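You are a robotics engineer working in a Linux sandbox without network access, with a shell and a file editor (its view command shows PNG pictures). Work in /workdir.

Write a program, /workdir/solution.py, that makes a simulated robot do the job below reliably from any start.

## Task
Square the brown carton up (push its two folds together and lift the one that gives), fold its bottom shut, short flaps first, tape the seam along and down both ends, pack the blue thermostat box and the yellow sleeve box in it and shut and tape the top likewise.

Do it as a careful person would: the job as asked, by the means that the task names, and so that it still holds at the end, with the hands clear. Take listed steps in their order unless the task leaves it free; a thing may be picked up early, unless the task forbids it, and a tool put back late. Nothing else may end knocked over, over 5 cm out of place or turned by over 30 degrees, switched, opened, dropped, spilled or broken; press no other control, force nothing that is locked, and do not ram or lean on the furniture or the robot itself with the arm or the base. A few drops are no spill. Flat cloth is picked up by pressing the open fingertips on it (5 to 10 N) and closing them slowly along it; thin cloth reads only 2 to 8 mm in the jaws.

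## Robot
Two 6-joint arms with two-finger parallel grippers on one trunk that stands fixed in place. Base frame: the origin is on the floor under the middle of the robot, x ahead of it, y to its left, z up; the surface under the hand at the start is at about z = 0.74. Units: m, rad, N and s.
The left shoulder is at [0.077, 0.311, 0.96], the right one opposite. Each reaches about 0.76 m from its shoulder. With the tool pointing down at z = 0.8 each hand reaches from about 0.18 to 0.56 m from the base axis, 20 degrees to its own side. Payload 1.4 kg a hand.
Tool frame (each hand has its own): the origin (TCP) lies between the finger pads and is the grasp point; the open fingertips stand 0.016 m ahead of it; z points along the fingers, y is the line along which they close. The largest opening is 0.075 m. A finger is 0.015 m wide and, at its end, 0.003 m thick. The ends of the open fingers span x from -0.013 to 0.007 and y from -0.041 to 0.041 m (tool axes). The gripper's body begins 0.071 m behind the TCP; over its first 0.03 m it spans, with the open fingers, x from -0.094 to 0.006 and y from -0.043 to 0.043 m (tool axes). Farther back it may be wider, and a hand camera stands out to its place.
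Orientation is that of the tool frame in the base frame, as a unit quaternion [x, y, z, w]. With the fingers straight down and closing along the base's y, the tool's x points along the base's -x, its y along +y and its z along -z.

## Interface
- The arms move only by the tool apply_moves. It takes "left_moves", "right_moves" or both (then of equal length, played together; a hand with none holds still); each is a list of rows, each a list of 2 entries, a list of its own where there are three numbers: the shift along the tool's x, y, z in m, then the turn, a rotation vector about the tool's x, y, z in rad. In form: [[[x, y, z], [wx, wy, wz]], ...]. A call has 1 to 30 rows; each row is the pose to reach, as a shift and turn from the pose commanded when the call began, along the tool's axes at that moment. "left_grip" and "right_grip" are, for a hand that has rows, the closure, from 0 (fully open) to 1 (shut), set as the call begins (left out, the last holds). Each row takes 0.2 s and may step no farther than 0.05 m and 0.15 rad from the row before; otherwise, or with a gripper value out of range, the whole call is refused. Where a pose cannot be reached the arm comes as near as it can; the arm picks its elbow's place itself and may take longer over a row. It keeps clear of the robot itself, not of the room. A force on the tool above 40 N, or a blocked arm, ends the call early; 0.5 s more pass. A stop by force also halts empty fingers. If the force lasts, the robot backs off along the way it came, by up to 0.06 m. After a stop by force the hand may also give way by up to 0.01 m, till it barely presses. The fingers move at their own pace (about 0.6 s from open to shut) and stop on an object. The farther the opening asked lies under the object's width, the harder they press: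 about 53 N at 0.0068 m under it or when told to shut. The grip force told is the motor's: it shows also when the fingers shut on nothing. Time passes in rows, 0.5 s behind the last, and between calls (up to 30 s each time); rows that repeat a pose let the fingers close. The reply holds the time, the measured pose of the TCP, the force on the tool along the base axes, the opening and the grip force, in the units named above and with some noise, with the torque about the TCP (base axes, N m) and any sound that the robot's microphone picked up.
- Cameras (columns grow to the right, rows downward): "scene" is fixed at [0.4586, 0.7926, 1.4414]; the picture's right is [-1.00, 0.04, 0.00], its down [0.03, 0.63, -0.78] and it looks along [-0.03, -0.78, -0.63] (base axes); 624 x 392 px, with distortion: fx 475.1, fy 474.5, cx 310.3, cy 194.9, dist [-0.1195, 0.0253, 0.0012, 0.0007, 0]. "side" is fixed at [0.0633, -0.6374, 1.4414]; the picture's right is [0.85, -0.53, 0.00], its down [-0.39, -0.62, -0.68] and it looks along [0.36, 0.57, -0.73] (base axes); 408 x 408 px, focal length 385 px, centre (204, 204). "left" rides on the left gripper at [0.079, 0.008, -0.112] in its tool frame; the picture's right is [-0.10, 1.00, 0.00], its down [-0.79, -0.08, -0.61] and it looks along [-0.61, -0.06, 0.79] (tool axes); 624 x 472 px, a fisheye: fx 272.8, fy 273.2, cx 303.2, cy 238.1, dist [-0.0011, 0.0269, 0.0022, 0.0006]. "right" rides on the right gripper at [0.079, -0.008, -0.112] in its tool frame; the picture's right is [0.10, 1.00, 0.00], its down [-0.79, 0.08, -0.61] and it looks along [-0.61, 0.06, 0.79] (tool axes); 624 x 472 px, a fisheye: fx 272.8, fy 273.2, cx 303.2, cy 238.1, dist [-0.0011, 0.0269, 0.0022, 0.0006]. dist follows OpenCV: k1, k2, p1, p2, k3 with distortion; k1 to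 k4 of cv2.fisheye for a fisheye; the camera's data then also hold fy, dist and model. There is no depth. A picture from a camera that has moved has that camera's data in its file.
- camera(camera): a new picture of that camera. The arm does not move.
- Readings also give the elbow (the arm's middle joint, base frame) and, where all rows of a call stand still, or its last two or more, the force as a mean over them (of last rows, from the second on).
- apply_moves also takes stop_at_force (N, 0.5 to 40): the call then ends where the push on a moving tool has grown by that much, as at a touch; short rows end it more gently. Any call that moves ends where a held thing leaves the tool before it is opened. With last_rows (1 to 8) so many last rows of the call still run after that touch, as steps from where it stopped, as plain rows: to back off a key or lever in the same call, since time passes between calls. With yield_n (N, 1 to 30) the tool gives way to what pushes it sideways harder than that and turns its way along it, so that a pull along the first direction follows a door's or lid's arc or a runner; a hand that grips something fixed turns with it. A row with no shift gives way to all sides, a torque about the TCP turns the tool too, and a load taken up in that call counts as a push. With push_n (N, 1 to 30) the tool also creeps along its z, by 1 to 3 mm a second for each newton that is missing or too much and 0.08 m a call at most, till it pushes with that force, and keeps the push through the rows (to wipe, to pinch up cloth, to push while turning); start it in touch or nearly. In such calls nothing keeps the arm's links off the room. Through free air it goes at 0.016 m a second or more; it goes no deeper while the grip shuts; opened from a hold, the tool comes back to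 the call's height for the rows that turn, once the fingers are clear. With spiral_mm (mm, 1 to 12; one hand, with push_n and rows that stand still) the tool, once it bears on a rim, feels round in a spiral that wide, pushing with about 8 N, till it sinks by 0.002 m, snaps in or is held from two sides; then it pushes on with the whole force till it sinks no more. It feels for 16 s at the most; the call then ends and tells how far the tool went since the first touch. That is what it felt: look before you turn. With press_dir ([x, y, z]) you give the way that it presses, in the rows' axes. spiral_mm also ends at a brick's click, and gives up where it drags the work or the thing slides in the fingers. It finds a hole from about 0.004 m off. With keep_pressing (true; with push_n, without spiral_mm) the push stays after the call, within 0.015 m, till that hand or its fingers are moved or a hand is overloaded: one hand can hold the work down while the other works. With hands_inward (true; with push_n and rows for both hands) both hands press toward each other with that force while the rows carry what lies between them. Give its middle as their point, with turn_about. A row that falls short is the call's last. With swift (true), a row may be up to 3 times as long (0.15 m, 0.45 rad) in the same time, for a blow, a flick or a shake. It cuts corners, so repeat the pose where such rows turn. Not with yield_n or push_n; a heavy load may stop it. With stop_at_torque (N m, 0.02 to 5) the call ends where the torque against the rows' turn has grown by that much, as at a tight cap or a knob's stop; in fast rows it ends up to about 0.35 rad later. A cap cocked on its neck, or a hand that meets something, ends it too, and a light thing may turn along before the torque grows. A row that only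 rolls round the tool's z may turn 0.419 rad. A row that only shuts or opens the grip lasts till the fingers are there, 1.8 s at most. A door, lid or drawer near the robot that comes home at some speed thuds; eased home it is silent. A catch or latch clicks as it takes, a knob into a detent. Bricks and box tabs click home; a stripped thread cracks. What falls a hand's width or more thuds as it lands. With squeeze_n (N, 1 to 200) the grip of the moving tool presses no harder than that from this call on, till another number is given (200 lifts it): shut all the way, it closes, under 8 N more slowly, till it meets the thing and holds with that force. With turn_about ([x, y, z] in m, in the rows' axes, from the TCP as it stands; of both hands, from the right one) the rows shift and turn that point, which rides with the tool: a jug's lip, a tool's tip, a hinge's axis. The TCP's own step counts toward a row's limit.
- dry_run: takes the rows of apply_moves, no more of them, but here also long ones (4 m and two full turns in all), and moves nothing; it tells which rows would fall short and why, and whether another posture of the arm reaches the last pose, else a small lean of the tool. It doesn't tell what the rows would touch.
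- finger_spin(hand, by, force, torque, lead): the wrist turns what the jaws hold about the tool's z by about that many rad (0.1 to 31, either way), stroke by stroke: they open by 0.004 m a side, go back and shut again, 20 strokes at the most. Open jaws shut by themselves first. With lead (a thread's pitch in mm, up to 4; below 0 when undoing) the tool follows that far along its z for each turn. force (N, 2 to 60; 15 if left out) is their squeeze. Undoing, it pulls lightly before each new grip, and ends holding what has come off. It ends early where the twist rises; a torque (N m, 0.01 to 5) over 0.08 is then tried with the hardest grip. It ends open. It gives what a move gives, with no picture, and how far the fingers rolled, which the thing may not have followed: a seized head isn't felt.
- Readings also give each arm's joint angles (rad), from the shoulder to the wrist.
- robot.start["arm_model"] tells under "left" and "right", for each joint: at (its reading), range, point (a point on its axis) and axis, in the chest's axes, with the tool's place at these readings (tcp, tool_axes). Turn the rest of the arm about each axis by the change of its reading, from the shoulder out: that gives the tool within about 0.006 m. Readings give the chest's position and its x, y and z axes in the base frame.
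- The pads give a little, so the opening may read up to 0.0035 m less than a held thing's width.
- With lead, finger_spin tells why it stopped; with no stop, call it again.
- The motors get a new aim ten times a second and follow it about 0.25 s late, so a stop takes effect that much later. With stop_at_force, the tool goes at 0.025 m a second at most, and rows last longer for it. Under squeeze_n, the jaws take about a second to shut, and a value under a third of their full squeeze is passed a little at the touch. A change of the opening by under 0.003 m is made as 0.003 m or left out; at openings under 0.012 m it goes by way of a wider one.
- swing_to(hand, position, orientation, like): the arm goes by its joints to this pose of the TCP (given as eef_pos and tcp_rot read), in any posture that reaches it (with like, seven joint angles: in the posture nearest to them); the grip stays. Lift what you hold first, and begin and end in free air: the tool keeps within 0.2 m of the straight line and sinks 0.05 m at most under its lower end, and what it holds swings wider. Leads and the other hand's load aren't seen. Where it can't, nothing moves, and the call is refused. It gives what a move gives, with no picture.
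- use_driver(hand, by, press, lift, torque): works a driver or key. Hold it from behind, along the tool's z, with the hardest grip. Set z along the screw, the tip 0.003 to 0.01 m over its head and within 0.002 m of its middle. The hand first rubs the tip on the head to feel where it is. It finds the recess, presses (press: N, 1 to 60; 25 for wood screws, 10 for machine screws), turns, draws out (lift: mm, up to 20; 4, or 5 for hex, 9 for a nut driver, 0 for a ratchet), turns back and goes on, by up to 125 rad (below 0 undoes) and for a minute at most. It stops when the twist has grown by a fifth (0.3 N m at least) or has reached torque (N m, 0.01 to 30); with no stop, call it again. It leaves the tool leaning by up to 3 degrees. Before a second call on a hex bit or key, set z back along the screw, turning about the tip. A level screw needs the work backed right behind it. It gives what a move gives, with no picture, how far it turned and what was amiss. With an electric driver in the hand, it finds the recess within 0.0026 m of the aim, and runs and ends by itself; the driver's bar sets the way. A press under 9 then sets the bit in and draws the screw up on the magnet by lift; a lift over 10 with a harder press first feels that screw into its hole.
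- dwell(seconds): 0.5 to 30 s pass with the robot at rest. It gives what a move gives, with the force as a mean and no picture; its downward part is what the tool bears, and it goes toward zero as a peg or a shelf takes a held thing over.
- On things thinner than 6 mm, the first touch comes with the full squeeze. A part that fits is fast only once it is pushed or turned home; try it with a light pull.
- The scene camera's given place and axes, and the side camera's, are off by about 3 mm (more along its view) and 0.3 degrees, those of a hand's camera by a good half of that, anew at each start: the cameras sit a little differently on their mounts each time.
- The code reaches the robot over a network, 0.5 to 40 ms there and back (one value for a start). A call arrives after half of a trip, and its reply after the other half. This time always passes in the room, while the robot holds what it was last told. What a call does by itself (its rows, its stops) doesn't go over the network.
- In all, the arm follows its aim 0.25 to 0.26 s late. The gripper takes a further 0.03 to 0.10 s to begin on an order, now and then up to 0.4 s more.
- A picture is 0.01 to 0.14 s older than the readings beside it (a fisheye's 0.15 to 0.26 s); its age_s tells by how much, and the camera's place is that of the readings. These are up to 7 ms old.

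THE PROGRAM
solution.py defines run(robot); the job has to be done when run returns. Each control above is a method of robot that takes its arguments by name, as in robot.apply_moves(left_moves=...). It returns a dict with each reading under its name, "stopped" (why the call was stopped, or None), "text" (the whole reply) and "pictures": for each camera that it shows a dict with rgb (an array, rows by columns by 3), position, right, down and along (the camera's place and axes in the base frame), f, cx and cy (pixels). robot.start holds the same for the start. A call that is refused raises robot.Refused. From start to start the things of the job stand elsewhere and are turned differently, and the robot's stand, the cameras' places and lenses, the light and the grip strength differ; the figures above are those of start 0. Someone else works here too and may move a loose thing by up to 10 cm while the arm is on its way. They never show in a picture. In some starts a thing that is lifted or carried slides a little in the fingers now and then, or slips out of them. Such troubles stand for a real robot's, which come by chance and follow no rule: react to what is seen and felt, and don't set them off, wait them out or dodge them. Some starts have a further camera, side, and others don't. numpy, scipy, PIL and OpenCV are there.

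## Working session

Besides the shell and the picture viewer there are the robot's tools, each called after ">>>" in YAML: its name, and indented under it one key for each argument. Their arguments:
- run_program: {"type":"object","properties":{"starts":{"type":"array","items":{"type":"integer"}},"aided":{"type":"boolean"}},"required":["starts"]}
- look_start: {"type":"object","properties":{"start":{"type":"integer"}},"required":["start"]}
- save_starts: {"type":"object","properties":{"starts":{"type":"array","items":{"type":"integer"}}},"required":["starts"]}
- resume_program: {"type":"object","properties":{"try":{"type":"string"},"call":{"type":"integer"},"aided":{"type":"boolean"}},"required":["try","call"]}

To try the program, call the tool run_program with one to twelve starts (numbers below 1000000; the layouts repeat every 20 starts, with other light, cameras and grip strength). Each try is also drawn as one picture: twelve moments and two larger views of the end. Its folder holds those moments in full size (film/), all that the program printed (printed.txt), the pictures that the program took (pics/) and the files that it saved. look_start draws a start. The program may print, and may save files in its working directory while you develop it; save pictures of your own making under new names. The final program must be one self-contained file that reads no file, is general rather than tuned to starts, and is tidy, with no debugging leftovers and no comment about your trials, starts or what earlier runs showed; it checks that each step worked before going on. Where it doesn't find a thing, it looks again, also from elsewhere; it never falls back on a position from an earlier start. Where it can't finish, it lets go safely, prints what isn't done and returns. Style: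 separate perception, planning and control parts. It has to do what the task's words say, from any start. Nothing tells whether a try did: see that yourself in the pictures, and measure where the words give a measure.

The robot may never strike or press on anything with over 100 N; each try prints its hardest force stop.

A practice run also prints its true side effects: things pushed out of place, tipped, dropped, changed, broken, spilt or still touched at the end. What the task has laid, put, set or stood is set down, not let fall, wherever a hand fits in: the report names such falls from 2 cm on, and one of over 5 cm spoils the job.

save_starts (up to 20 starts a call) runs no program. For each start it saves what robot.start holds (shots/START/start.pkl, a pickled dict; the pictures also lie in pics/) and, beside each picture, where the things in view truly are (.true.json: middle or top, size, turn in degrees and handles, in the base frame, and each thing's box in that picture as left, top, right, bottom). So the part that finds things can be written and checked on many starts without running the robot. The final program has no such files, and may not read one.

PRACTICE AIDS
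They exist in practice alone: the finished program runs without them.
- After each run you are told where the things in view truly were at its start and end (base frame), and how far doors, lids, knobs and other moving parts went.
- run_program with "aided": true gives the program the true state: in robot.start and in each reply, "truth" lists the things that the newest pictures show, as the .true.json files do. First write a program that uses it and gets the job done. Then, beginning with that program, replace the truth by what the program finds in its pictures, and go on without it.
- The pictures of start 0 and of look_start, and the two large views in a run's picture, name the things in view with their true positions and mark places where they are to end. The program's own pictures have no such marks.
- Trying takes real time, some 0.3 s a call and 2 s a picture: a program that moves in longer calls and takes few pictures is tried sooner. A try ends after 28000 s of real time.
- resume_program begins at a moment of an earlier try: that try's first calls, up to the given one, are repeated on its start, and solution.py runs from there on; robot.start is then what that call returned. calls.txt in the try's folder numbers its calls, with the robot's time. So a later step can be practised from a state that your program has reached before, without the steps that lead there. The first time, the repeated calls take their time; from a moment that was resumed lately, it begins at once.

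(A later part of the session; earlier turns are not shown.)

```bash
cd /workdir; cat src/d_plan.py src/e_control.py src/f_cell.py src/y_run.py src/z_dev.py
```

```text
# ---------------------------------------------------------------------------------------------
# Planning
# ---------------------------------------------------------------------------------------------

WANTED_GAP = 0.025
MAST_ZONE = MAST.grown(0.018)


class Room:
    """What one arm has to keep clear of: the table, the robot, blocks and the other arm, which is
    given as its room and its joint angles."""

    def __init__(self, arm, tool_spheres, blocks, other=None):
        self.arm, self.tool_spheres, self.blocks, self.other = arm, tool_spheres, blocks, other

    def true_and_reckoned(self, q):
        """The arm's spheres as it truly stands with what it holds, and as the robot reckons them."""
        return (self.arm.spheres(q, self.tool_spheres),
                IDEAL[self.arm.hand].spheres(q, self.tool_spheres[:len(hand_spheres(0))]))

    def gap(self, q, table=TABLE):
        """The least distance to anything, for arrays of joint angles."""
        true, reckoned = own = self.true_and_reckoned(q)
        gaps = [(true[0][..., 2] - true[1]).min(axis=-1) - table]
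        for (centres, radii), blocks in ((true, self.blocks + [SHELF]), (reckoned, [SHELF, MAST_ZONE])):
            gaps += [(block.distance(centres) - radii).min(axis=-1) for block in blocks]
        if self.other:
            gaps.append(gap_between(own, self.other[0].true_and_reckoned(self.other[1])))
        return np.min(gaps, axis=0)

    def gap_to(self, q, other, other_q):
        return gap_between(self.true_and_reckoned(q), other.true_and_reckoned(other_q))


def gap_between(one_arm, other_arm):
    gaps = []
    for (a, a_radii), (b, b_radii) in zip(one_arm, other_arm):
        squares = ((a ** 2).sum(axis=-1)[..., None] + (b ** 2).sum(axis=-1)[..., None, :]
                   - 2 * a @ np.swapaxes(b, -1, -2))
        apart = np.sqrt(np.maximum(squares, 0)) - a_radii[:, None] - b_radii
        gaps.append(apart.min(axis=(-1, -2)))
    return np.minimum(*gaps)


def ease(rooms, ways):
    """How easily the arms take their poses, stage by stage: the least of all gaps (the fingers may
    touch the table) and of the joints' margins, counted as gaps."""
    q = {hand: np.array([rooms[hand].arm.joints(pose) for pose in way]) for hand, way in ways.items()}
    margin = min(rooms[hand].arm.margin(q[hand]).min() for hand in ways)
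    worst = min(np.interp(margin, (-1, -0.12, 0.05, 1), (-0.03, 0, 0.005, 0.1)),
                *[rooms[hand].gap(q[hand], TABLE - 0.025).min() for hand in ways])
    if len(ways) == 2:
        worst = min(worst, rooms["left"].gap_to(q["left"], rooms["right"], q["right"]).min())
    return worst


def choose(options, rate, what, enough=0.02, least=0.0):
    """The first option that rates high enough, or else the best."""
    best, best_rating = None, least
    for option in options:
        rating = rate(option)
        if rating > best_rating:
            best, best_rating = option, rating
        if rating >= enough:
            break
    if best is None:
        raise Trouble(f"the arms have no room to {what}")
    log("choose", what, best if isinstance(best, tuple) and np.isscalar(best[0]) else "", round(best_rating, 3)) #dev
    return best


def sample_routes(knots, count):
    """Evenly spread joint angles (routes, count, 6) along routes (routes, knots, 6)."""
    legs = np.abs(np.diff(knots, axis=1)).max(axis=-1) + 1e-6
    marks = np.cumsum(legs, axis=1) - legs
    along = np.linspace(0, 1, count)[None] * legs.sum(axis=1)[:, None]
    shares = np.clip((along[:, :, None] - marks[:, None]) / legs[:, None], 0, 1)
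    return knots[:, :1] + shares @ np.diff(knots, axis=1)


def find_route(room, start, goal):
    """Joint-space knots from start to goal that keep clear, as short as a random search finds."""
    rng = np.random.default_rng(0)
    ends = [(q, room.gap(q) - 0.003) for q in (start, goal)]

    def slack(knots, count):
        q = sample_routes(knots, count)
        needed = WANTED_GAP
        for end, gap in ends:
            needed = np.minimum(needed, gap + 0.03 * np.abs(q - end).max(axis=-1))
        return (room.gap(q) - needed).min(axis=1)

    best = np.array([start, goal])
    best_slack = slack(best[None], 60)[0]
    for vias, spread in ((1, 0.2), (1, 0.45), (2, 0.3), (2, 0.55), (3, 0.4), (3, 0.7), (3, 0.15)):
        if best_slack >= 0:
            return best
        middle = sample_routes(best[None], vias + 2)[0]
        knots = middle + spread * rng.normal(size=(200, vias + 2, 6)) * [0.7, 0.7, 0.7, 1, 1, 1]
        knots = np.clip(knots, JOINT_LOW + 0.15, JOINT_HIGH - 0.15)
        knots[:, 0], knots[:, -1] = start, goal
        knots = knots[np.argsort(np.linalg.norm(np.diff(knots, axis=1), axis=-1).sum(axis=1))]
        rough = slack(knots, 14)
        for k in np.argsort(-np.minimum(rough, 0), kind="stable")[:25]:
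            fine = slack(knots[k:k + 1], 80)[0]
            if fine > best_slack:
                best, best_slack = knots[k], fine
            if best_slack >= 0:
                break
    if best_slack < -0.012:
        raise Trouble(f"there is no clear way for the {room.arm.hand} arm")
    return best


def viewpoints(room, mount, target, near=0.2, far=0.42, steepness=35, gap=0.045):
    """Clear postures in which the hand's camera has the target in view, above its fingers.
    Returns their joint angles and the camera's places."""
    low, high = [-1.2, -0.6, 0.7, -1.2, 0.35, -1.85], [1.3, 1.5, 2.4, 1.35, 2.8, 1.85]
    q = np.random.default_rng(0).uniform(low, high, (70000, 6))
    tcp, tool = room.arm.links(q)[3]
    places = tcp + tool @ mount.p
    distance = np.linalg.norm(target - places, axis=1)
    sight = np.einsum("nij,ni->nj", tool @ mount.R, unit(target - places))
    good = ((distance > near) & (distance < far) & (sight[:, 2] > 0.8)
            & (places[:, 2] - target[2] > distance * sin(steepness))
            & (np.abs(sight[:, 0]) < 0.4) & (np.abs(sight[:, 1] + 0.3) < 0.17))
    q, places = q[good], places[good]
    clear = (room.gap(q) > gap) & np.isinf(cast(target, places - target, [SHELF]))
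    if not clear.any():
        raise Trouble(f"the {room.arm.hand} hand finds no place to look from")
    return q[clear], places[clear]


def spread_out(postures, start, count):
    """Some postures that differ much from each other, each followed by the nearest."""
    chosen = [postures[np.argmin(np.linalg.norm(postures - start, axis=1))]]
    while len(chosen) < count:
        apart = np.linalg.norm(postures[:, None] - chosen, axis=-1).min(axis=1)
        chosen.append(postures[np.argmax(apart)])
    tour = [start]
    while chosen:
        tour.append(chosen.pop(np.argmin(np.linalg.norm(chosen - tour[-1], axis=1))))
    return tour[1:]


# ---------------------------------------------------------------------------------------------
# Control
# ---------------------------------------------------------------------------------------------

class Stopped(Trouble):
    """A move ended early."""


class Press(Pose):
    """A pose in which the hand exerts a force at a point."""

    def __init__(self, pose, force, point):
        super().__init__(pose.p, pose.R)
        self.loads = [(np.array(force, float), np.array(point, float))]


class Body:
    """Both arms. Poses that go in and out are true ones; 'aims' are what the robot is told, which
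    allow for the arms' errors and for how far their soft joints yield to loads."""

    def __init__(self, robot):
        self.robot, self.arms = robot, dict(IDEAL)
        self._read(robot.start)
        self.aims = dict(self.readings)
        self.closure = {hand: 1 - self.opening[hand] / OPEN for hand in HANDS}
        self.carried = {hand: [] for hand in HANDS}
        self.adrift, self.heard = set(), ""

    def _read(self, reply):
        self.readings = {hand: Pose(reply[hand + "_eef_pos"],
                                    Rotation.from_quat(reply[hand + "_tcp_rot"]).as_matrix())
                         for hand in HANDS}
        self.q = {hand: np.delete(reply[hand + "_joint angles"], 2) for hand in HANDS}
        self.opening = {hand: reply[hand + "_gripper_width"] for hand in HANDS}

    def pose(self, hand):
        return self.arms[hand].tool(self.q[hand])

    def lag(self, hand):
        """Distance and angle by which a hand is held back from its aim."""
        return self.aims[hand].apart(self.readings[hand])

    def spheres(self, hand):
        return self.arms[hand].spheres(self.q[hand], hand_spheres(self.opening[hand]))

    def aim(self, hand, pose):
        arm = self.arms[hand]
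        q = arm.reach(pose)
        weights = [(weight * Z, pose @ point) for weight, point in self.carried[hand]]
        q = (q + arm.torques(q, getattr(pose, "loads", [])) * (1 / MOTOR_STIFFNESS + arm.give)
             + arm.torques(q, weights) * (1 / CARRYING_STIFFNESS + arm.give))
        return IDEAL[hand].tool(np.clip(q, JOINT_LOW + 0.005, JOINT_HIGH - 0.005))

    def move(self, step=0.03, turn=7.0, rest=0, grip=None, options=None, **ways):
        """Moves one hand or both, in step with each other, through the poses given under their
        names; each row is at most 'step' and 'turn' long. 'rest' rows let the arms settle."""
        ways = {hand: [self.aim(hand, pose) for pose in way] for hand, way in ways.items()}
        rows, last = {hand: [] for hand in ways}, {hand: self.aims[hand] for hand in ways}
        for k in range(max(map(len, ways.values()))):
            goals = {hand: way[min(k, len(way) - 1)] for hand, way in ways.items()}
            lengths = np.array([last[hand].apart(goals[hand]) for hand in ways]) / [step, turn]
            count = int(lengths.max()) + 1
            for hand in ways:
                rows[hand] += [last[hand].toward(goals[hand], (i + 1) / count) for i in range(count)]
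            last = goals
        self._play({hand: rows[hand] + [last[hand]] * rest for hand in ways}, grip, options or {})

    def grip(self, hands, closure, squeeze=200, rows=4):
        """Sets the closure, from 0 (open) to 1 (shut), with the hands held still."""
        self._play({hand: [self.aims[hand]] * rows for hand in hands}, closure,
                   {"squeeze_n": squeeze})

    def relax(self, hand):
        """Stops a hand from straining against what it holds."""
        self.move(rest=1, **{hand: [self.pose(hand)]})

    def _play(self, rows, closure, options):
        for first in range(0, len(next(iter(rows.values()))), 30):
            order = dict(options)
            for hand, poses in rows.items():
                steps = [self.aims[hand].inv() @ pose for pose in poses[first:first + 30]]
                order[hand + "_moves"] = [[s.p.tolist(), to_rotvec(s.R).tolist()] for s in steps]
                if closure is not None:
                    order[hand + "_grip"] = self.closure[hand] = float(closure)
            try:
                reply = self.robot.apply_moves(**order)
            except self.robot.Refused as refusal:
                raise Trouble(f"a move was refused: {refusal}") from refusal
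            self._read(reply)
            self.heard += "".join(line for line in reply["text"].splitlines() if "heard" in line)
            self.aims.update({hand: poses[:first + 30][-1] for hand, poses in rows.items()})
            log_move(self, rows, reply) #dev
            if reply["stopped"] or "out of reach" in reply["text"]:
                self.aims.update({hand: self.readings[hand] for hand in rows})
                self.adrift.update(rows)
                raise Stopped(f"a move stopped: {reply['stopped'] or 'out of reach'}")

    def follow(self, hand, knots, grip=None, rest=3):
        """Runs through a joint-space route in free air."""
        count = int(np.abs(np.diff(knots, axis=0)).max(axis=1).sum() / 0.1) + 2
        way = [self.arms[hand].tool(q) for q in sample_routes(knots[None], count)[0][1:]]
        self.move(step=0.045, turn=8.3, rest=rest, grip=grip, **{hand: way})
        if hand in self.adrift and not self.carried[hand]:
            self.aims[hand] = self.readings[hand]
            self.adrift.discard(hand)


def camera_pose(data):
    return Pose(data["position"], frame(data["along"], data["right"]))


class Eyes:
    """Takes pictures and knows where their cameras are."""

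    def __init__(self, robot, body):
        self.robot, self.body = robot, body
        pictures = robot.start["pictures"]
        self.mounts = {hand: body.readings[hand].inv() @ camera_pose(pictures[hand])
                       for hand in HANDS}
        self.fixed = [name for name in pictures if name not in HANDS]

    def take(self, *names):
        return [self.develop(name, self.robot.camera(camera=name)["pictures"][name])
                for name in names]

    def develop(self, name, data):
        body = self.body
        spheres = [np.concatenate(part)
                   for part in zip(*[body.spheres(hand) for hand in HANDS if hand != name])]
        if name not in HANDS:
            return Picture(name, data, camera_pose(data), (0.003, 0.3), spheres)
        arm, mount = body.arms[name], self.mounts[name]
        q = IDEAL[name].joints(camera_pose(data) @ mount.inv())
        doubt = (0.005, 3.0) if arm is IDEAL[name] else (0.002, 0.4)
        picture = Picture(name, data, arm.camera(q, mount), doubt, spheres)
        picture.hide_gripper(arm.tool(q), body.opening[name])
        picture.joints, picture.mount = q, mount
        return picture


UNKNOWN = Block(Pose([0.55, -0.2, TABLE]), [0.8, 1.4, 0.12])
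RESTS = {hand: Pose([0.27, 0.47 * SIDE[hand], 1.0], rz(35 * SIDE[hand]) @ DOWN) for hand in HANDS}


class Cell:
    """The robot and what it knows of the table: moves that keep clear, looks that keep track."""

    def __init__(self, robot):
        self.body = Body(robot)
        self.eyes = Eyes(robot, self.body)
        self.things, self.alternatives, self.unknown = {}, [], [UNKNOWN]
        self.held, self.taken_from, self.homes = dict.fromkeys(HANDS), {}, {}
        self.engaged, self.lost, self.packed = set(), {}, []

    # Moving

    def obstacles(self, *ignored):
        return [block for name, thing in self.things.items() if name not in ignored
                for block in thing.solids()]

    def room(self, hand, ignored=(), opening=None, held=None, alone=False):
        body, held = self.body, held or self.held[hand]
        spheres = [hand_spheres(body.opening[hand] if opening is None else opening)]
        if held:
            spheres += [block.spheres() for block in held.but(origin=Pose()).solids()]
        other = None if alone else (self.room(OTHER[hand], alone=True), body.q[OTHER[hand]])
        return Room(body.arms[hand], np.vstack(spheres), self.unknown + self.obstacles(*ignored), other)

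    def rooms(self, *ignored, opening=0.0):
        """For planning: each arm's room without the other arm."""
        return {hand: self.room(hand, ignored, opening, alone=True) for hand in HANDS}

    def barred(self, hand, q):
        """Whether the other arm is in the way of these joint angles."""
< truncated lines 322-325 >
...l, grip=None):
        """Takes a hand to a pose, or to joint angles, by a clear way."""
        body = self.body
        q = body.arms[hand].reach(goal) if isinstance(goal, Pose) else goal
        if self.barred(hand, q):
            self.rest(OTHER[hand])
        room = self.room(hand, opening=None if grip is None else OPEN * (1 - grip))
        body.follow(hand, find_route(room, body.q[hand], q), grip)

    def take_up(self, stances, grip):
        """Takes the hands to their poses, first the one whose way is free."""
        arms = self.body.arms
        for hand in sorted(stances, key=lambda h: self.barred(h, arms[h].joints(stances[h]))):
            self.travel(hand, stances[hand], grip)

    def rest(self, *hands):
        for hand in hands:
            if self.free(hand) and self.body.pose(hand).apart(RESTS[hand])[0] > 0.02:
                q = self.body.arms[hand].joints(RESTS[hand])
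                self.body.follow(hand, find_route(self.room(hand), self.body.q[hand], q))

    def free(self, hand):
        return not self.held[hand] and hand not in self.engaged

    def go_to_view(self, hand, target, towards, **limits):
        """Takes the hand's camera near a place, to where it has the target in view."""
        q, places = viewpoints(self.room(hand), self.eyes.mounts[hand], np.array(target), **limits)
        cost = (np.linalg.norm(places - towards, axis=1)
                + 0.03 * np.linalg.norm(q - self.body.q[hand], axis=1))
        self.travel(hand, q[np.argmin(cost)])

    # Looking

    def view(self, hand, target, towards, **limits):
        self.go_to_view(hand, target, towards, **limits)
        return self.eyes.take(hand)

    def screen(self, pictures, name):
        """Tells the pictures what may hide the named thing."""
        blocks = self.obstacles(name)
        for hand, held in self.held.items():
            if held:
                blocks += held.but(origin=self.body.pose(hand)).solids()
        for picture in pictures:
            picture.screens = [block.grown(0.006) for block in blocks]

    def measure(self, guesses, pictures, distance=0.14, turn=40):
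        """Fits the best of some guesses at a thing, from where they are or else from wherever they
        are found near there. Returns nothing unless the pictures show it well."""
        self.screen(pictures, guesses[0].name)
        fits = [Fit(guess, guess.doubts, pictures) for guess in guesses]
        if max(fit.quality for fit in fits) < 0.8:
            fits += [Fit(search(guess, pictures, distance, turn)[0], guess.doubts, pictures)
                     for guess in guesses]
        fit = max(fits, key=lambda f: f.match.sum() * f.quality)
        log_fit(fit) #dev
        vague = max(fit.errors["x"], fit.errors["y"], 0.002 * fit.errors["yaw"]) > 0.006
        return None if vague or fit.quality < 0.55 else fit.thing

    def expect(self, carton, *others):
        """Notes what the carton is about to become. The next look also tries what it was."""
        self.alternatives = [self.things["carton"], *others]
        self.things["carton"] = carton

    def look(self, name, hands=HANDS):
        """Brings a thing up to date. If need be, the hands go where they see it better."""
        guesses = [self.things[name]] + [t for t in self.alternatives if t.name == name]
        found = self.measure(guesses, self.eyes.take("scene", *hands))
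        self.things[name] = found or self.seek(guesses, hands)
        self.alternatives = [t for t in self.alternatives if t.name != name]
        return self.things[name]

    def seek(self, guesses, hands=HANDS, distance=0.14, turn=40):
        """Looks for a thing from several sides until it is found."""
        middle = np.mean([block.pose.p for block in guesses[0].blocks()], axis=0)
        pictures = []
        for round_, azimuth in enumerate((100, 160, 60)):
            for hand in list(filter(self.free, hands)) or filter(self.free, HANDS):
                place = middle + 0.3 * heading(SIDE[hand] * azimuth, -50)
                with suppress(Trouble):
                    pictures += self.view(hand, middle, place, far=0.5)
            found = self.measure(guesses, pictures + self.eyes.take(*self.eyes.fixed),
                                 distance * (1 + round_), min(turn * (1 + round_ / 2), 180))
            if found:
                return found
            hands = HANDS
        raise Trouble(f"the {guesses[0].name} is not to be seen")

    def approach(self, name, plan, grip, hands=None):
        """Takes the hands near a thing and looks at it from there, over again until it is where it
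        was expected. plan(thing) gives the hands' stances and the details of what they are to do.
        Returns the thing and these details."""
        stances, details = plan(self.things[name])
        for _ in range(4):
            expected = self.things[name]
            self.take_up(stances, grip)
            thing = self.look(name, hands or tuple(stances))
            stances, details = plan(thing)
            if thing.moved_from(expected) < 0.02:
                self.take_up({hand: stance for hand, stance in stances.items()
                              if not self.body.pose(hand).near(stance, 0.03, 16)}, grip)
                return thing, details
        raise Trouble(f"the {name} does not stay in its place")


def from_first(ways):
    """A plan whose stances are the first poses of the hands' ways."""
    return {hand: way[0] for hand, way in ways.items()}, ways


# ---------------------------------------------------------------------------------------------
# The job: its order, and what is done when a step fails
# ---------------------------------------------------------------------------------------------

def back_off(cell, hand):
    """Draws a hand back along its fingers until it is clear of everything on the table."""
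    body = cell.body
    if hand in cell.engaged and body.opening[hand] > 0.0012:
        body.grip([hand], 0.6)
    cell.engaged.discard(hand)
    for _ in range(5):
        room, pose = cell.room(hand), body.pose(hand)
        if room.gap(body.q[hand]) > 0.012:
            return
        if cell.held[hand] and cell.held[hand].name == "tape gun":
            body.move(step=0.012, **{hand: [pose.raised(0.03)]})
        else:
            body.move(step=0.012, **{hand: [pose.backed(0.035).raised(0.005)]})


def free_hands(cell):
    """Breaks off what the hands are doing. They let the carton go and set down what they hold."""
    cell.body.adrift.update(HANDS)
    for hand in HANDS:
        cell.body.relax(hand)
        if cell.held[hand] and not holds(cell, hand):
            cell.lost[let_go(cell, hand, 0.5).name] = hand
    for hand in HANDS[::-1]:
        with suppress(Trouble):
            back_off(cell, hand)
    for hand in HANDS:
        if cell.held[hand] and cell.taken_from[hand].p[2] > TABLE + CARD:
            cell.taken_from[hand] = on_table(*SLOTS[0])
        if cell.held[hand]:
            put(cell, hand, cell.taken_from[hand])


def find_lost(cell, name, hand):
    thing, found = cell.things[name], None
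    cell.unknown = [UNKNOWN]
    if name in BOXES and cell.things["carton"].upright:
        go_over_carton(cell, 0.12)
        found = find_inside(cell, thing)
    cell.things[name] = found or cell.seek(thing.fallen(), (hand,), 0.2, 180)
    cell.unknown = []


def recover(cell):
    """Frees the hands and finds out how things stand."""
    touched = bool(cell.engaged) or any(thing.name == "carton" for thing in cell.alternatives)
    free_hands(cell)
    if touched:
        cell.expect(cell.things["carton"].sprung(), *cell.alternatives)
        cell.rest(*HANDS)
        cell.look("carton")
    for name in list(cell.lost):
        find_lost(cell, name, cell.lost[name])
        del cell.lost[name]


def clear_hands(cell):
    cell.rest(*HANDS)


STEPS = [survey, calibrate, find_things, clear_the_table, slide_into_place, square_up,
         stand_bottom_up, crease_short_flaps, fold_flaps, tape_seam, turn_over, pack, fold_flaps,
         tape_seam, put_gun_back, clear_hands]
ATTEMPTS = 4


def do_step(cell, step):
    for attempt in range(ATTEMPTS):
        try:
            if attempt:
                recover(cell)
            return step(cell)
        except Trouble as trouble:
            log('!! retry', trouble) #dev
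            if attempt == ATTEMPTS - 1:
                raise


def run(robot):
    cell = Cell(robot)
    for step in STEPS:
        do_step(cell, step)


# ---- development harness
import pickle as _pk, time as _time, traceback as _tb, os as _os
np.set_printoptions(precision=3, suppress=True, linewidth=170, legacy='1.25')
_LOG = open('log.txt', 'w'); _JL = open('joints.txt', 'w'); _D = dict(k=0, truth={}, fresh=set(), t0=_time.time(), nfit=0, clock=0)
def log(*a): print(*[round(x, 3) if isinstance(x, float) else x for x in a], file=_LOG, flush=True)
class _Robot:
    def __init__(s, r): s._r = r; s.Refused = r.Refused; s.start = r.start; _note(r.start)
    def __getattr__(s, name):
        def call(**a):
            _D['k'] += 1; r = getattr(s._r, name)(**a)
            if name != 'camera': _D['fresh'] = set(); _D['clock'] = r.get('clock', 0)
            else: r['pictures'][a['camera']]['call'] = _D['k']
            _note(r); return r
        return call
def _note(r):
    for t in r.get('truth') or []:
        n = t['name'].replace('brown carton ', ''); _D['truth'][n] = t; _D['fresh'].add(n)
def log_move(body, rows, r):
    o = f" [{_D['k']}] t={r.get('clock', 0):.0f}"
    for h in rows:
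        a, m = body.aims[h], body.readings[h]
        if h + '_moment' in r and 'mock' not in _os.getcwd(): print(_D['k'], int(h == 'right'), int(bool(body.carried[h])), *IDEAL[h].joints(a), *body.q[h], *r[h + '_wrist_force'], *r[h + '_moment'], file=_JL, flush=True)
        o += f" {h[0]} {body.pose(h).p} e{np.round((m.p - a.p) * 1e3)} {a.apart(m)[1]:.1f}d F{np.round(r[h + '_wrist_force'])} w{body.opening[h]:.3f}"
    log(o)
    extra = [l for l in r['text'].split('\n') if l and not l.startswith(('clock', 'left_', 'right_', 'chest', 'left joints', 'right joints'))]
    if extra: log('   TEXT', str(extra)[:200])
def _true(thing):
    T, F = _D['truth'], _D['fresh']
    if thing.name != 'carton':
        n = 'red tape gun' if thing.name == 'tape gun' else thing.name
        if n not in F: return ''
        t = T[n]; c = thing.base @ (Z * t['size'][2] / 2); o = f"err {np.round((c - t['centre']) * 1e3)} yaw {wrap(thing.base.yaw - t['yaw'], 180):.1f} tilt {t['tilt']}"
        if 'handles' in t: o += f" handle {np.round((thing.base @ [-.0933, -.017, .029] - t['handles'][0]) * 1e3)}"
        return o
    W = {k: w.p for k, (_, w) in thing.walls().items()}; o = ''
    for n in ('brown carton', 'back wall', 'left wall', 'right wall'):
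        if n in F:
            c = np.array(T[n]['centre']); k = min(W, key=lambda k: np.linalg.norm(W[k] - c)); o += f" {k[0]}{np.round((W[k] - c) * 1e3).astype(int)}"
    return o + ' | ' + ' '.join('%s=%.0f' % (''.join(w[0] for w in k.split()), T[k]['now']) for k in sorted(F) if 'now' in T[k] and (abs(T[k]['now']) > 4 and k not in ('back wall', 'right wall')))
def tell(tag='', cam='scene'):
    if 'mock' in _os.getcwd(): return
    _D['robot'].camera(camera=cam); T, F = _D['truth'], _D['fresh']; c = T.get('brown carton', {}) if 'brown carton' in F else {}
    log(f"T [{_D['k']}] {tag}", c.get('centre'), c.get('yaw'), c.get('tilt'), ' '.join('%s=%.0f' % (''.join(w[0] for w in k.split()), T[k]['now']) for k in sorted(F) if 'now' in T[k] and (abs(T[k]['now']) > 2.5 and k not in ('back wall',))))
def tell_gun(carton, stage):
    if 'mock' in _os.getcwd(): return
    tell(stage); T = _D['truth']; t = T['red tape gun']
    if 'red tape gun' not in _D['fresh']: return
    c = np.array(t['centre']); d = c - t['handles'][0]; Q = Q0 = carton.rim.R @ rx(-stage[2]) @ NOSE_DOWN
    for _ in range(3): Q = from_rotvec(np.cross(unit(Q @ [.0933, .017, 0]), unit(d))) @ Q
    w = [np.array(T[k]['centre']) for k in ('left wall', 'right wall')]; m = carton.rim.inv() @ np.mean(w, axis=0)
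    log('   roller', np.round((carton.rim.inv() @ (c + Q @ [.1415, -.05, 0])) * 1e3), 'tilt', np.round(carton.rim.R.T @ to_rotvec(Q @ Q0.T) / DEG, 1), 'carton', np.round((m + Z * HEIGHT / 2) * 1e3))
def log_fit(fit):
    t = fit.thing; _D['nfit'] += 1
    log(f"# [{_D['k']}] fit{_D['nfit']} {t.name[:6]} q={fit.quality:.2f}", ' '.join(f"{p.name[:2]}{m}/{s}" for p, m, s in zip(fit.pictures, fit.match, fit.seen)),
        ' '.join(f"{k}={getattr(t, k):.3f}" if k in 'xyz' else f"{k}={getattr(t, k):.0f}" for k in fit.names), f"sd{max(fit.errors.get('x', 0), fit.errors.get('y', 0)) * 1e3:.1f}", _true(t))
    pics = [dict(name=p.name, data={k: v for k, v in p.data.items() if k != 'rgb'}, camera=p.camera, doubt=p.doubt, spheres=p.spheres, screens=p.screens, usable=np.packbits(p.usable > .5)) for p in fit.pictures]
    _dump(dict(thing=t, guess=fit.guess, doubts=dict(zip(fit.names, fit.scale)), pics=pics, cameras=fit.cameras, truth={k: _D['truth'][k] for k in _D['fresh']}), 'fit%d.pkl' % _D['nfit'])
class _P(_pk.Pickler):
    def persistent_id(s, o):
        if isinstance(o, _Robot): return 'robot'
        if isinstance(o, type) and globals().get(o.__name__) is o and o.__module__ == Pose.__module__: return o.__name__
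        if o is IDEAL['left']: return 'left'
        if o is IDEAL['right']: return 'right'
class _U(_pk.Unpickler):
    def persistent_load(s, n): return _D.get('robot') if n == 'robot' else IDEAL[n] if n in IDEAL else globals()[n]
def _dump(o, f):
    with open(f, 'wb') as h: _P(h).dump(o)
def run(robot):
    robot = _D['robot'] = _Robot(robot); first = 0
    if RESUME:
        r = robot._r.dwell(seconds=0.5); q = np.delete(r['left_joint angles'] + r['right_joint angles'], [2, 9]); first = RESUME[1]
        cell, _D['k'], _D['truth'] = min((_U(open('/workdir/runs/%s/step%d.pkl' % (d, first), 'rb')).load() for d in RESUME[0]),
                                         key=lambda c: np.abs(np.r_[c[0].body.q['left'], c[0].body.q['right']] - q).sum()); _D['k'] += 1
        cell.__dict__ = {**Cell(_pk.load(open('/workdir/shots/0/start.pkl', 'rb')) and type('R', (), dict(start=_pk.load(open('/workdir/shots/0/start.pkl', 'rb'))))).__dict__, **cell.__dict__}
    else: cell = Cell(robot)
    for i, step in enumerate(STEPS + [None]):
        if i < first: continue
        _dump((cell, _D['k'], _D['truth']), 'step%d.pkl' % i)
        log(f"== step {i} {getattr(step, '__name__', 'end')} at call {_D['k']} t={_D['clock']:.0f} real={_time.time() - _D['t0']:.0f}")
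        if step is None or i == LAST: break
        try: do_step(cell, step) if 'do_step' in globals() else step(cell)
        except Exception as e:
            log('!!', repr(e), '' if isinstance(e, Trouble) else _tb.format_exc()); print('failed in', step.__name__, repr(e)[:100]); break
    if 'mock' not in _os.getcwd():
        for c in ('scene', 'left', 'right'): robot.camera(camera=c)
```

```bash
cd /workdir; cat src/i_flaps.py src/j_tape.py
```

```text
# Flaps

LONG_FLAP = {"left": "near", "right": "far"}
BENT, CREASED = 25.0, 44.0
TRACKS = {"left": -0.03, "right": 0.017}
BAR_DIP = 54
BAR_TIP, BAR_HEEL = np.array([-0.004, 0, 0.016]), np.array([-0.09, 0, -0.052])


def creasing_ways(carton, pitch):
    """Both hands' poses that bend the short flaps in and let them up again. The fingers' sloping
    sides meet the flaps' edges and so press the carton down, which keeps it from shearing."""
    def on_flap(hand, bend):
        lean = np.interp(bend, (0, 30, 95), (-5, 5, 25))
        out = np.interp(bend, (0, 25), (0.009, 0.005))
        flap = carton.flap(hand, bend)
        R = carton.rim.R @ ry(-pitch) @ rx(-SIDE[hand] * lean) @ DOWN
        return pressing(flap @ [out, 0, 0.06], R, -flap.R[:, 0] * 3 * max(bend, 0) / 90)

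    bends = (-22, -5, 10, 25, 40, 55, 70, 85, 98, 70, 45, 25)
    return {hand: [on_flap(hand, bend) for bend in bends] for hand in HANDS}


def short_flap_ways(carton, azimuth):
    """Both fingertips' poses that fold the short flaps. Then the left tip pins the carton while the
    right fingers' sloping edge slides past it until it lies across both flaps."""
    rim = carton.rim
    tools = {"left": rim.R @ ry(-9) @ rx(-40) @ DOWN,
             "right": rim.R @ frame(heading(azimuth, BAR_DIP), Z)}

    def on_flap(hand, bend):
        flap = carton.flap(hand, bend)
        point = flap @ [0.005, 0, 0.05] + rim.R[:, 0] * TRACKS[hand]
        return pressing(point, tools[hand], -flap.R[:, 0] * 3.5 * max(bend, 0) / 90)

    def across(y, height, force):
        pose = Pose(rim @ [TRACKS["right"], y, height] - tools["right"] @ BAR_TIP, tools["right"])
        return Press(pose, -force * Z, pose @ ((BAR_TIP + BAR_HEEL) / 2))

    ways = {hand: [on_flap(hand, bend) for bend in np.linspace(getattr(carton, hand) - 25, 88, 9)]
            for hand in HANDS}
    pinning = on_flap("left", 98)
    ways["right"] += [across(-0.045, 0.007, 2), across(0.058, 0.007, 2), across(0.058, -0.002, 6)]
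    ways["left"] += [pinning] * 3 + [pinning.raised(0.02), pinning.backed(0.09)]
    ways["right"] += ways["right"][-1:] * 2
    return ways


def flap_grip(carton, hand, bend, pitch, lead=0, back=0.0):
    """The pose in which a hand holds its long flap by the end. With a lead, the hand is rolled
    ahead of the flap."""
    R = ry(-lead) @ frame([0, cos(pitch), -sin(pitch)], -SIDE[hand] * Z)
    return (carton.flap(LONG_FLAP[hand], bend) @ Pose([0, -0.092, 0.054], R)).backed(back)


def long_flap_way(carton, hand, pitch, lead):
    """Poses that take a long flap, crease it and bring it back to about where it will rest."""
    bend = getattr(carton, LONG_FLAP[hand])
    way = [flap_grip(carton, hand, bend, pitch, max(lead - bend, 0), back) for back in (0.05, 0)]
    return way + [flap_grip(carton, hand, max(further, bend), pitch)
                  for further in (25, 38, 52, 66, 82, 62, CREASED)]


def crease_short_flaps(cell):
    """Gives the short flaps a first bend. Once they lean inward, they keep the carton square."""
    def plan(carton):
        rooms, options = cell.rooms("carton"), (creasing_ways(carton, pitch) for pitch in (18, 25, 32))
        return from_first(choose(options, lambda o: ease(rooms, o), "crease the short flaps"))

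    bring_to_hand(cell)
    carton, ways = cell.approach("carton", plan, grip=1)
    if abs(carton.wall - 90) > 8:
        raise Trouble("the carton has not stayed square")
    cell.expect(carton.but(wall=90.0, left=48.0, right=48.0))
    cell.body.move(step=0.009, rest=2, **ways)
    carton = cell.look("carton")
    if min(carton.left, carton.right) < BENT:
        raise Trouble("the short flaps have not been creased")


def fold_short_flaps(cell):
    """Folds the short flaps and leaves the right hand lying across them."""
    def plan(carton):
        rooms = cell.rooms("carton")
        options = (short_flap_ways(carton, azimuth) for azimuth in (90, 96, 85))
        return from_first(choose(options, lambda o: ease(rooms, o), "fold the short flaps", 0.015))

    carton, ways = cell.approach("carton", plan, grip=1)
    cell.expect(carton.but(left=90.0, right=90.0), carton.but(left=50.0, right=90.0))
    cell.engaged.add("right")
    cell.body.move(step=0.009, rest=2, **ways)
    tell('bar') #dev
    if cell.body.pose("right").p[2] > ways["right"][-1].p[2] + 0.02:
        raise Trouble("the short flaps have not gone down")


def take_long_flap(cell, hand):
    """Grips the hand's long flap. Returns the poses that crease it, and the hand's pitch."""
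    def plan(carton):
        if carton.near < BENT and min(carton.left, carton.right) < 75:
            raise Trouble("a short flap has sprung up again")
        wide, shut = cell.rooms("carton", opening=OPEN), cell.rooms("carton")
        pitches = (20, 15, 25, 10, 30, 5) if hand == "left" else (30, 35, 25, 40, 20, 45)
        way, pitch = choose(
            ((long_flap_way(carton, hand, pitch, lead), pitch)
             for pitch, lead in product(pitches, (0, 15, 22))),
            lambda o: min(ease(wide, {hand: o[0][:2]}), ease(shut, {hand: o[0][2:]})),
            f"fold the {LONG_FLAP[hand]} flap", 0.018)
        return {hand: way[0]}, (way, pitch)

    way, pitch = cell.approach("carton", plan, grip=0)[1]
    cell.body.move(step=0.01, **{hand: way[:2]})
    if not pinch_card(cell, hand):
        raise Trouble(f"the {LONG_FLAP[hand]} flap is not between the fingers")
    return way[2:], pitch


def bend_flap(cell, hand, way, rest=2):
    """Rolls a hand with its flap. A flap that jams pries the fingers apart."""
    cell.body.move(step=0.01, turn=5, rest=rest, **{hand: way})
    if not 0.0012 < cell.body.opening[hand] < 0.008 or cell.body.lag(hand)[1] > 9:
        raise Trouble(f"the {LONG_FLAP[hand]} flap has jammed or slipped out of the fingers")


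def crease_long_flap(cell, hand, way):
    cell.expect(cell.things["carton"].but(**{LONG_FLAP[hand]: CREASED}))
    bend_flap(cell, hand, way[:-2], rest=4)
    tell('down') #dev
    bend_flap(cell, hand, way[-2:], rest=0)
    cell.alternatives = []


def carry(cell, place, pitch):
    """Slides the carton to a place by its near flap, which the left hand holds."""
    carton = cell.things["carton"]
    start, end = (flap_grip(c, "left", CREASED, pitch) for c in (carton, carton.at(place)))
    cell.expect(carton.at(place))
    cell.body.move(step=0.012, turn=3, rest=3, left=[start.raised(0.004), end.raised(0.004), end])


def fold_flaps(cell):
    """Folds the short flaps, creases the long ones over them, and brings the carton to where its
    seam can be taped."""
    body = cell.body
    if cell.things["carton"].near < BENT:
        bring_to_hand(cell)
        fold_short_flaps(cell)
    way, pitch = take_long_flap(cell, "left")
    bend_flap(cell, "left", way[:2])
    if "right" in cell.engaged:
        bar = body.pose("right")
        body.move(step=0.015, right=[bar.raised(0.02), bar.backed(0.12).raised(0.02)])
        cell.engaged.discard("right")
    crease_long_flap(cell, "left", way[2:])
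    crease_long_flap(cell, "right", take_long_flap(cell, "right")[0])
    release_card(cell, "right")
    tell('far up') #dev
    cell.rest("right")
    carry(cell, taping_place(cell, pitch), pitch)
    release_card(cell, "left")
    tell('carried') #dev
    rim = cell.things["carton"].rim
    cell.go_to_view("right", rim.p, rim @ [-0.03, -0.27, 0.13])
    carton = cell.look("carton")
    if min(carton.near, carton.far) < BENT:
        raise Trouble("the long flaps have not been creased")


# ---------------------------------------------------------------------------------------------
# The job: tape
# ---------------------------------------------------------------------------------------------

# The gun is moved with the camera toward its handle's end, and used with it toward the nose.
MOVING_GRASPS = [Pose([-0.064, HANDLE[1], 0.026], frame(heading(0, dip), -X)) for dip in (62, 52, 42)]
WORKING_GRASP = Pose([-0.064, HANDLE[1], 0.024], frame(heading(0, 76), X))


def gun_ease(cell, places, grasps):
    rooms = cell.rooms("tape gun", opening=OPEN)
    return min(grasp_ease(rooms, "right", place @ grasp) for place, grasp in product(places, grasps))


def move_gun(cell, place):
    def plan(gun):
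        return choose(MOVING_GRASPS, lambda grasp: gun_ease(cell, [gun.base, place], [grasp]),
                      "move the tape gun", 0.01, -0.03), place

    take(cell, "right", "tape gun", plan)
    start, grasp = cell.taken_from["right"], cell.held["right"].base.inv()
    cell.body.move(step=0.012, turn=4, rest=2, right=[
        start.toward(place, share).raised(0.014) @ grasp for share in np.linspace(0, 1, 4)])
    set_down(cell, "right", place)


def lay_gun_ready(cell):
    """Turns the gun on the table until the hand can take it the way that it is used."""
    cell.look("tape gun", ("right",))
    for _ in range(3):
        gun = cell.things["tape gun"]
        if gun_ease(cell, [gun.base], [WORKING_GRASP]) > 0.01:
            return
        spots = product(np.arange(0.36, 0.5, 0.03), np.arange(-0.64, -0.5, 0.03), (35, 45, 55))
        spots = sorted(spots, key=lambda s: np.hypot(s[0] - gun.x, s[1] - gun.y) + 0.001 * s[2])
        move_gun(cell, choose((on_table(*spot) for spot in spots), lambda place: gun_ease(
            cell, [place], [MOVING_GRASPS[0], WORKING_GRASP]), "turn the tape gun"))
    raise Trouble("the tape gun does not lie so that it can be used")


def put_gun_back(cell):
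    """Lays the gun where it was found or, if that is at the end of the reach, a little nearer."""
    if "tape gun" not in cell.homes:
        return
    home = cell.homes["tape gun"]
    nearer = (home @ Pose(R=rz(-10))).shifted([-0.016, 0.016, 0])
    place = choose((home.toward(nearer, share) for share in (0, 0.5, 1)),
                   lambda p: gun_ease(cell, [p], MOVING_GRASPS[:1]), "put the gun back", 0.005, -1)
    for allowed in (0.012, 0.015, 0.02):
        if cell.things["tape gun"].base.near(place, allowed, 10):
            return
        move_gun(cell, place)
    raise Trouble("the tape gun is not back in its place")


# The roller's path, as (along the seam, above the rim, lean of the gun, push along, push down).
END, TOP, DEPTH = LENGTH / 2 + CARD + 0.012, CARD / 2 + 0.012, 0.05
WAITING = (-END - 0.04, 0.02, 10, 0, 0)
ONTO_FIRST_END = [(-END - 0.025, -DEPTH, 10, 0, 0), (-END, -DEPTH, 10, 0, 0), (-END, -DEPTH, 10, 5, 0)]
UP_FIRST_END = [(-END, -0.005, 10, 5, 0)]
FIRST_HALF = [(-END, 0.01, 10, 3, 0), (-0.113, 0.024, 10, 2, 0), (-0.097, 0.024, 10, 0, 0),
              (-0.092, TOP, 10, 1, 4), (-0.04, TOP, 0, 1, 4), (0, TOP, -5, 1, 4)]
SECOND_HALF = [(0.04, TOP, 15, 0, 4), (0.095, TOP, 49, 0, 4), (0.105, TOP, 49, 0, 3),
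               (0.117, TOP, 49, 0, 0), (END + 0.005, 0.006, 49, 0, 0), (END + 0.003, -0.005, 49, 0, 0),
               (END, -0.008, 49, -4, 0), (END, -DEPTH, 49, -4, 0)]
CUTTING = [(END, -DEPTH, 31, -4, 0)]
LEAVING = [(END + 0.02, -0.04, 27, 0, 0), (END + 0.025, 0, 12, 0, 0), (END + 0.02, 0.04, 3, 0, 0)]
NOSE_DOWN = np.array([[0, 0, -1.0], [0, -1, 0], [-1, 0, 0]])


def roller_way(carton, held, path):
    """The right hand's poses that take the roller of the gun it holds along a path."""
    rim, way = carton.rim, []
    for y, z, lean, along, down in path:
        R, roller = rim.R @ rx(-lean) @ NOSE_DOWN, rim @ [0, y, z]
        pose = Pose(roller - R @ ROLLER, R) @ held.base.inv()
        way.append(Press(pose, rim.R @ [0, along, -down], roller))
    return way


def holding(carton, azimuth, height, force=0.0):
    """The left fingers' sloping edge across the seam, ahead of the roller."""
    R, point = carton.rim.R @ frame(heading(azimuth, 56), Z), carton.rim @ [0, 0.06, height]
    return Press(Pose(point - R @ (BAR_TIP + BAR_HEEL) / 2, R), -force * Z, point)


def keeping(carton, azimuth, height, force=0.0):
    """The left fingertip on the far flap, beside the roller's path."""
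    R = carton.rim.R @ frame(heading(azimuth, 47), Z)
    return pressing(carton.rim @ [0.056, 0.072, height], R, -force * Z)


def taping_styles(cell, carton):
    """How easy it is to tape a carton, and the best styles of holding and of keeping it."""
    held = Gun(origin=Pose()).at(WORKING_GRASP.inv())
    rooms = {"left": cell.room("left", ["carton"], 0.0, alone=True),
             "right": cell.room("right", ["carton"], 0.022, held, alone=True)}
    first = roller_way(carton, held, [WAITING, ONTO_FIRST_END[0], FIRST_HALF[-2]])
    last = roller_way(carton, held, [*SECOND_HALF[:2], SECOND_HALF[4], SECOND_HALF[-1], *LEAVING])
    hold = max((ease(rooms, {"right": first, "left": [holding(carton, style, height)
                                                      for height in (0.075, 0, 0)]}), style)
               for style in range(-163, -145, 3))
    keep = max((ease(rooms, {"right": last, "left": [keeping(carton, style, 0)] * len(last)}), style)
               for style in range(-154, -133, 4))
    return min(hold[0], keep[0]), hold[1], keep[1]


def taping_place(cell, pitch):
    carton = cell.things["carton"].but(near=CREASED, far=CREASED)
    rooms = cell.rooms("carton")

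    def there(spot):
        return drawn_back(cell, carton.at(on_table(*spot)), 0.01)

    def rate(spot):
        leaving = [flap_grip(there(spot), "left", CREASED, pitch, back=back) for back in (0, 0.06)]
        return min(taping_styles(cell, there(spot))[0], ease(rooms, {"left": leaving}))

    spots = product((0.395, 0.41), (-0.1, -0.08, -0.12, -0.14), (39, 42, 36, 33, 30))
    return there(choose(spots, rate, "tape the carton", 0.019, -0.012)).base


def hold_flaps_shut(cell):
    """Presses both long flaps down with the left hand. Returns the styles of taping."""
    def plan(carton):
        _, hold, keep = taping_styles(cell, carton)
        log('styles', _, hold, keep) #dev
        return {"left": holding(carton, hold, 0.085)}, (hold, keep)

    carton, (hold, keep) = cell.approach("carton", plan, 1, HANDS)
    stages = ((0.065, 0), (0.05, 2), (0.035, 6), (0.02, 10), (0.002, 13))
    way = [holding(carton, hold, *stage) for stage in stages]
    cell.engaged.add("left")
    cell.things["carton"] = carton.but(**dict.fromkeys(FLAPS, 90.0))
    cell.body.move(step=0.008, rest=3, left=way)
    log('held', cell.body.pose("left").p - way[-1].p) #dev
    if abs(cell.body.pose("left").p[2] - way[-1].p[2]) > 0.025:
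        raise Trouble("the long flaps have not gone down flat")
    cell.look("carton")
    return hold, keep


def lay_tape(cell, hold, keep):
    """Rolls the tape up one end, along the seam and down the other end, and cuts it there."""
    body, carton = cell.body, cell.things["carton"]
    cell.travel("right", roller_way(carton, cell.held["right"], [WAITING])[0])
    held = feel_and_look(cell, "right")

    def roll(path, step=0.005, rest=0):
        body.heard = ""
        body.move(step=step, turn=3, rest=rest, right=roller_way(carton, held, path))
        tell_gun(carton, path[-1]) #dev
        return body.heard

    roll([WAITING] + ONTO_FIRST_END[:1], 0.015)
    roll(ONTO_FIRST_END[1:], rest=3)
    if "rip" not in roll(UP_FIRST_END):
        raise Trouble("the tape does not catch on the carton")
    roll(FIRST_HALF, 0.006)
    body.move(step=0.012, rest=2, left=[holding(carton, hold, height) for height in (0.002, 0.025)] + [
        keeping(carton, keep, *stage) for stage in ((0.025, 0), (0.003, 0), (0.003, 10))])
    roll(SECOND_HALF[:2])
    roll(SECOND_HALF[2:])
    if "snap" not in roll(CUTTING, rest=3):
        raise Trouble("the tape has not been cut")
    body.move(step=0.015, right=roller_way(carton, held, LEAVING))
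    body.move(step=0.015, left=[keeping(carton, keep, 0.003),
                                keeping(carton, keep, 0.04).shifted(0.02 * carton.rim.R[:, 0])])
    cell.engaged.discard("left")


def inspect_tape(cell):
    rim = cell.things["carton"].rim
    pictures = []
    for hand in HANDS:
        end = rim @ [0, SIDE[hand] * LENGTH / 2, 0]
        with suppress(Trouble):
            pictures += cell.view(hand, end, rim @ [0, SIDE[hand] * 0.29, 0.11],
                                  near=0.14, far=0.32, steepness=15)
    pictures += cell.eyes.take(*cell.eyes.fixed)
    cell.things["carton"] = cell.measure([cell.things["carton"]], pictures) or cell.things["carton"]


def tape_seam(cell):
    lay_gun_ready(cell)
    hold, keep = hold_flaps_shut(cell)
    place = take(cell, "right", "tape gun", lambda gun: (WORKING_GRASP, gun.base))
    lift(cell, "right", 0.045)
    lay_tape(cell, hold, keep)
    put(cell, "right", place)
    inspect_tape(cell)


# ---------------------------------------------------------------------------------------------
# The job: packing
# ---------------------------------------------------------------------------------------------

def floor(cell):
    """The height of what the next box is set on."""
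    return 2 * CARD + len(cell.packed) * BOX_SIZE[2]


def way_in(carton, height, across=0.0):
    """The left hand's poses down into the carton. It is as long as the carton, so it goes in
    upright and along the seam."""
    return [carton.base @ Pose([across, -0.003, z], rz(-90) @ ry(-tilt) @ DOWN)
            for z, tilt in ((0.24, 14), (0.16, 5), (0.11, 0), (height, 0))]


def go_over_carton(cell, grip=None):
    carton, ways = cell.approach("carton", lambda c: from_first({"left": way_in(c, 0.04)}), grip, HANDS)
    if any(cell.barred("left", cell.body.arms["left"].joints(pose)) for pose in ways["left"]):
        cell.rest("right")
    return carton


def find_inside(cell, box):
    """The box as it lies in the carton, if the left hand sees it there from above."""
    pictures = cell.eyes.take("left")
    guess = box.at(cell.things["carton"].base @ Pose(Z * floor(cell), rz(90)))
    guess, scores = search(guess, pictures, 0.05, 50)
    log('inside', scores) #dev
    return cell.measure([guess], pictures, 0.01, 5) or guess if scores[0] > 0.25 else None


def take_from_inside(cell, name):
    """Lifts a box that has fallen into the carton. Returns whether the fingers have got it."""
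    carton, box = go_over_carton(cell, 0.05), cell.things[name]
    across = (carton.base.inv() @ box.base).p[0]
    if abs(across) > 0.025:
        return False
    way = way_in(carton, floor(cell) + 0.038, np.clip(across, -0.015, 0.015))
    cell.body.move(step=0.008, rest=2, left=way)
    grasp = box.base.inv() @ way[-1]
    got = close_on(cell, "left", name, Pose(grasp.p * [1, 0, 1], rz(180) @ DOWN))
    cell.body.move(step=0.012, rest=2, left=way[2::-1])
    return got


def plan_packing(cell, box):
    rooms = cell.rooms(box.name, opening=OPEN)
    return choose(box_grasps(box, (0,), (0,)), lambda grasp: ease(rooms, {"left": [box.base @ grasp]}),
                  f"take the {box.name}"), None


def lower_into_carton(cell):
    """Sets the box in the left hand down in the middle of the carton, on the one before."""
    carton = go_over_carton(cell)
    lowest = feel_and_look(cell, "left").blocks()[0].corners()[:, 2].max()
    way = way_in(carton, floor(cell) + lowest - 0.002)
    cell.body.move(step=0.012, rest=3, left=way)
    tell('in') #dev
    if cell.body.pose("left").p[2] > way[-1].p[2] + 0.018:
        raise Trouble("a box does not go down into the carton")
    box = let_go(cell, "left", 0.12)
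    cell.body.move(step=0.015, rest=2, left=way[2::-1])
    tell('out', 'left'); log(_D['truth'].get(box.name)) #dev
    if not find_inside(cell, box):
        cell.lost[box.name] = "left"
        raise Trouble(f"the {box.name} is not to be seen in the carton")


def pack_box(cell, name):
    if cell.things[name].z > 0:
        take_from_inside(cell, name)
    else:
        if cell.things[name].on_side or not possible(plan_packing, cell, cell.things[name]):
            shift(cell, x=0.365, y=-0.1, yaw=5.0)
            clear_the_table(cell)
        shift(cell, **PACKING_PLACE)
        middle = cell.things["carton"].rim.p
        cell.go_to_view("right", middle, middle + [0, -0.4, 0.22], near=0.38, far=0.5, steepness=20)
        take(cell, "left", name, lambda box: plan_packing(cell, box))
        lift(cell, "left", 0.035)
    if cell.held["left"]:
        lower_into_carton(cell)
    cell.packed.append(cell.things.pop(name).name)


def pack(cell):
    """Packs the nearer box first, so that none is carried over the other."""
    boxes = [cell.things[name] for name in BOXES if name not in cell.packed]
    for box in sorted(boxes, key=lambda box: (box.z == 0, box.x)):
        pack_box(cell, box.name)
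```

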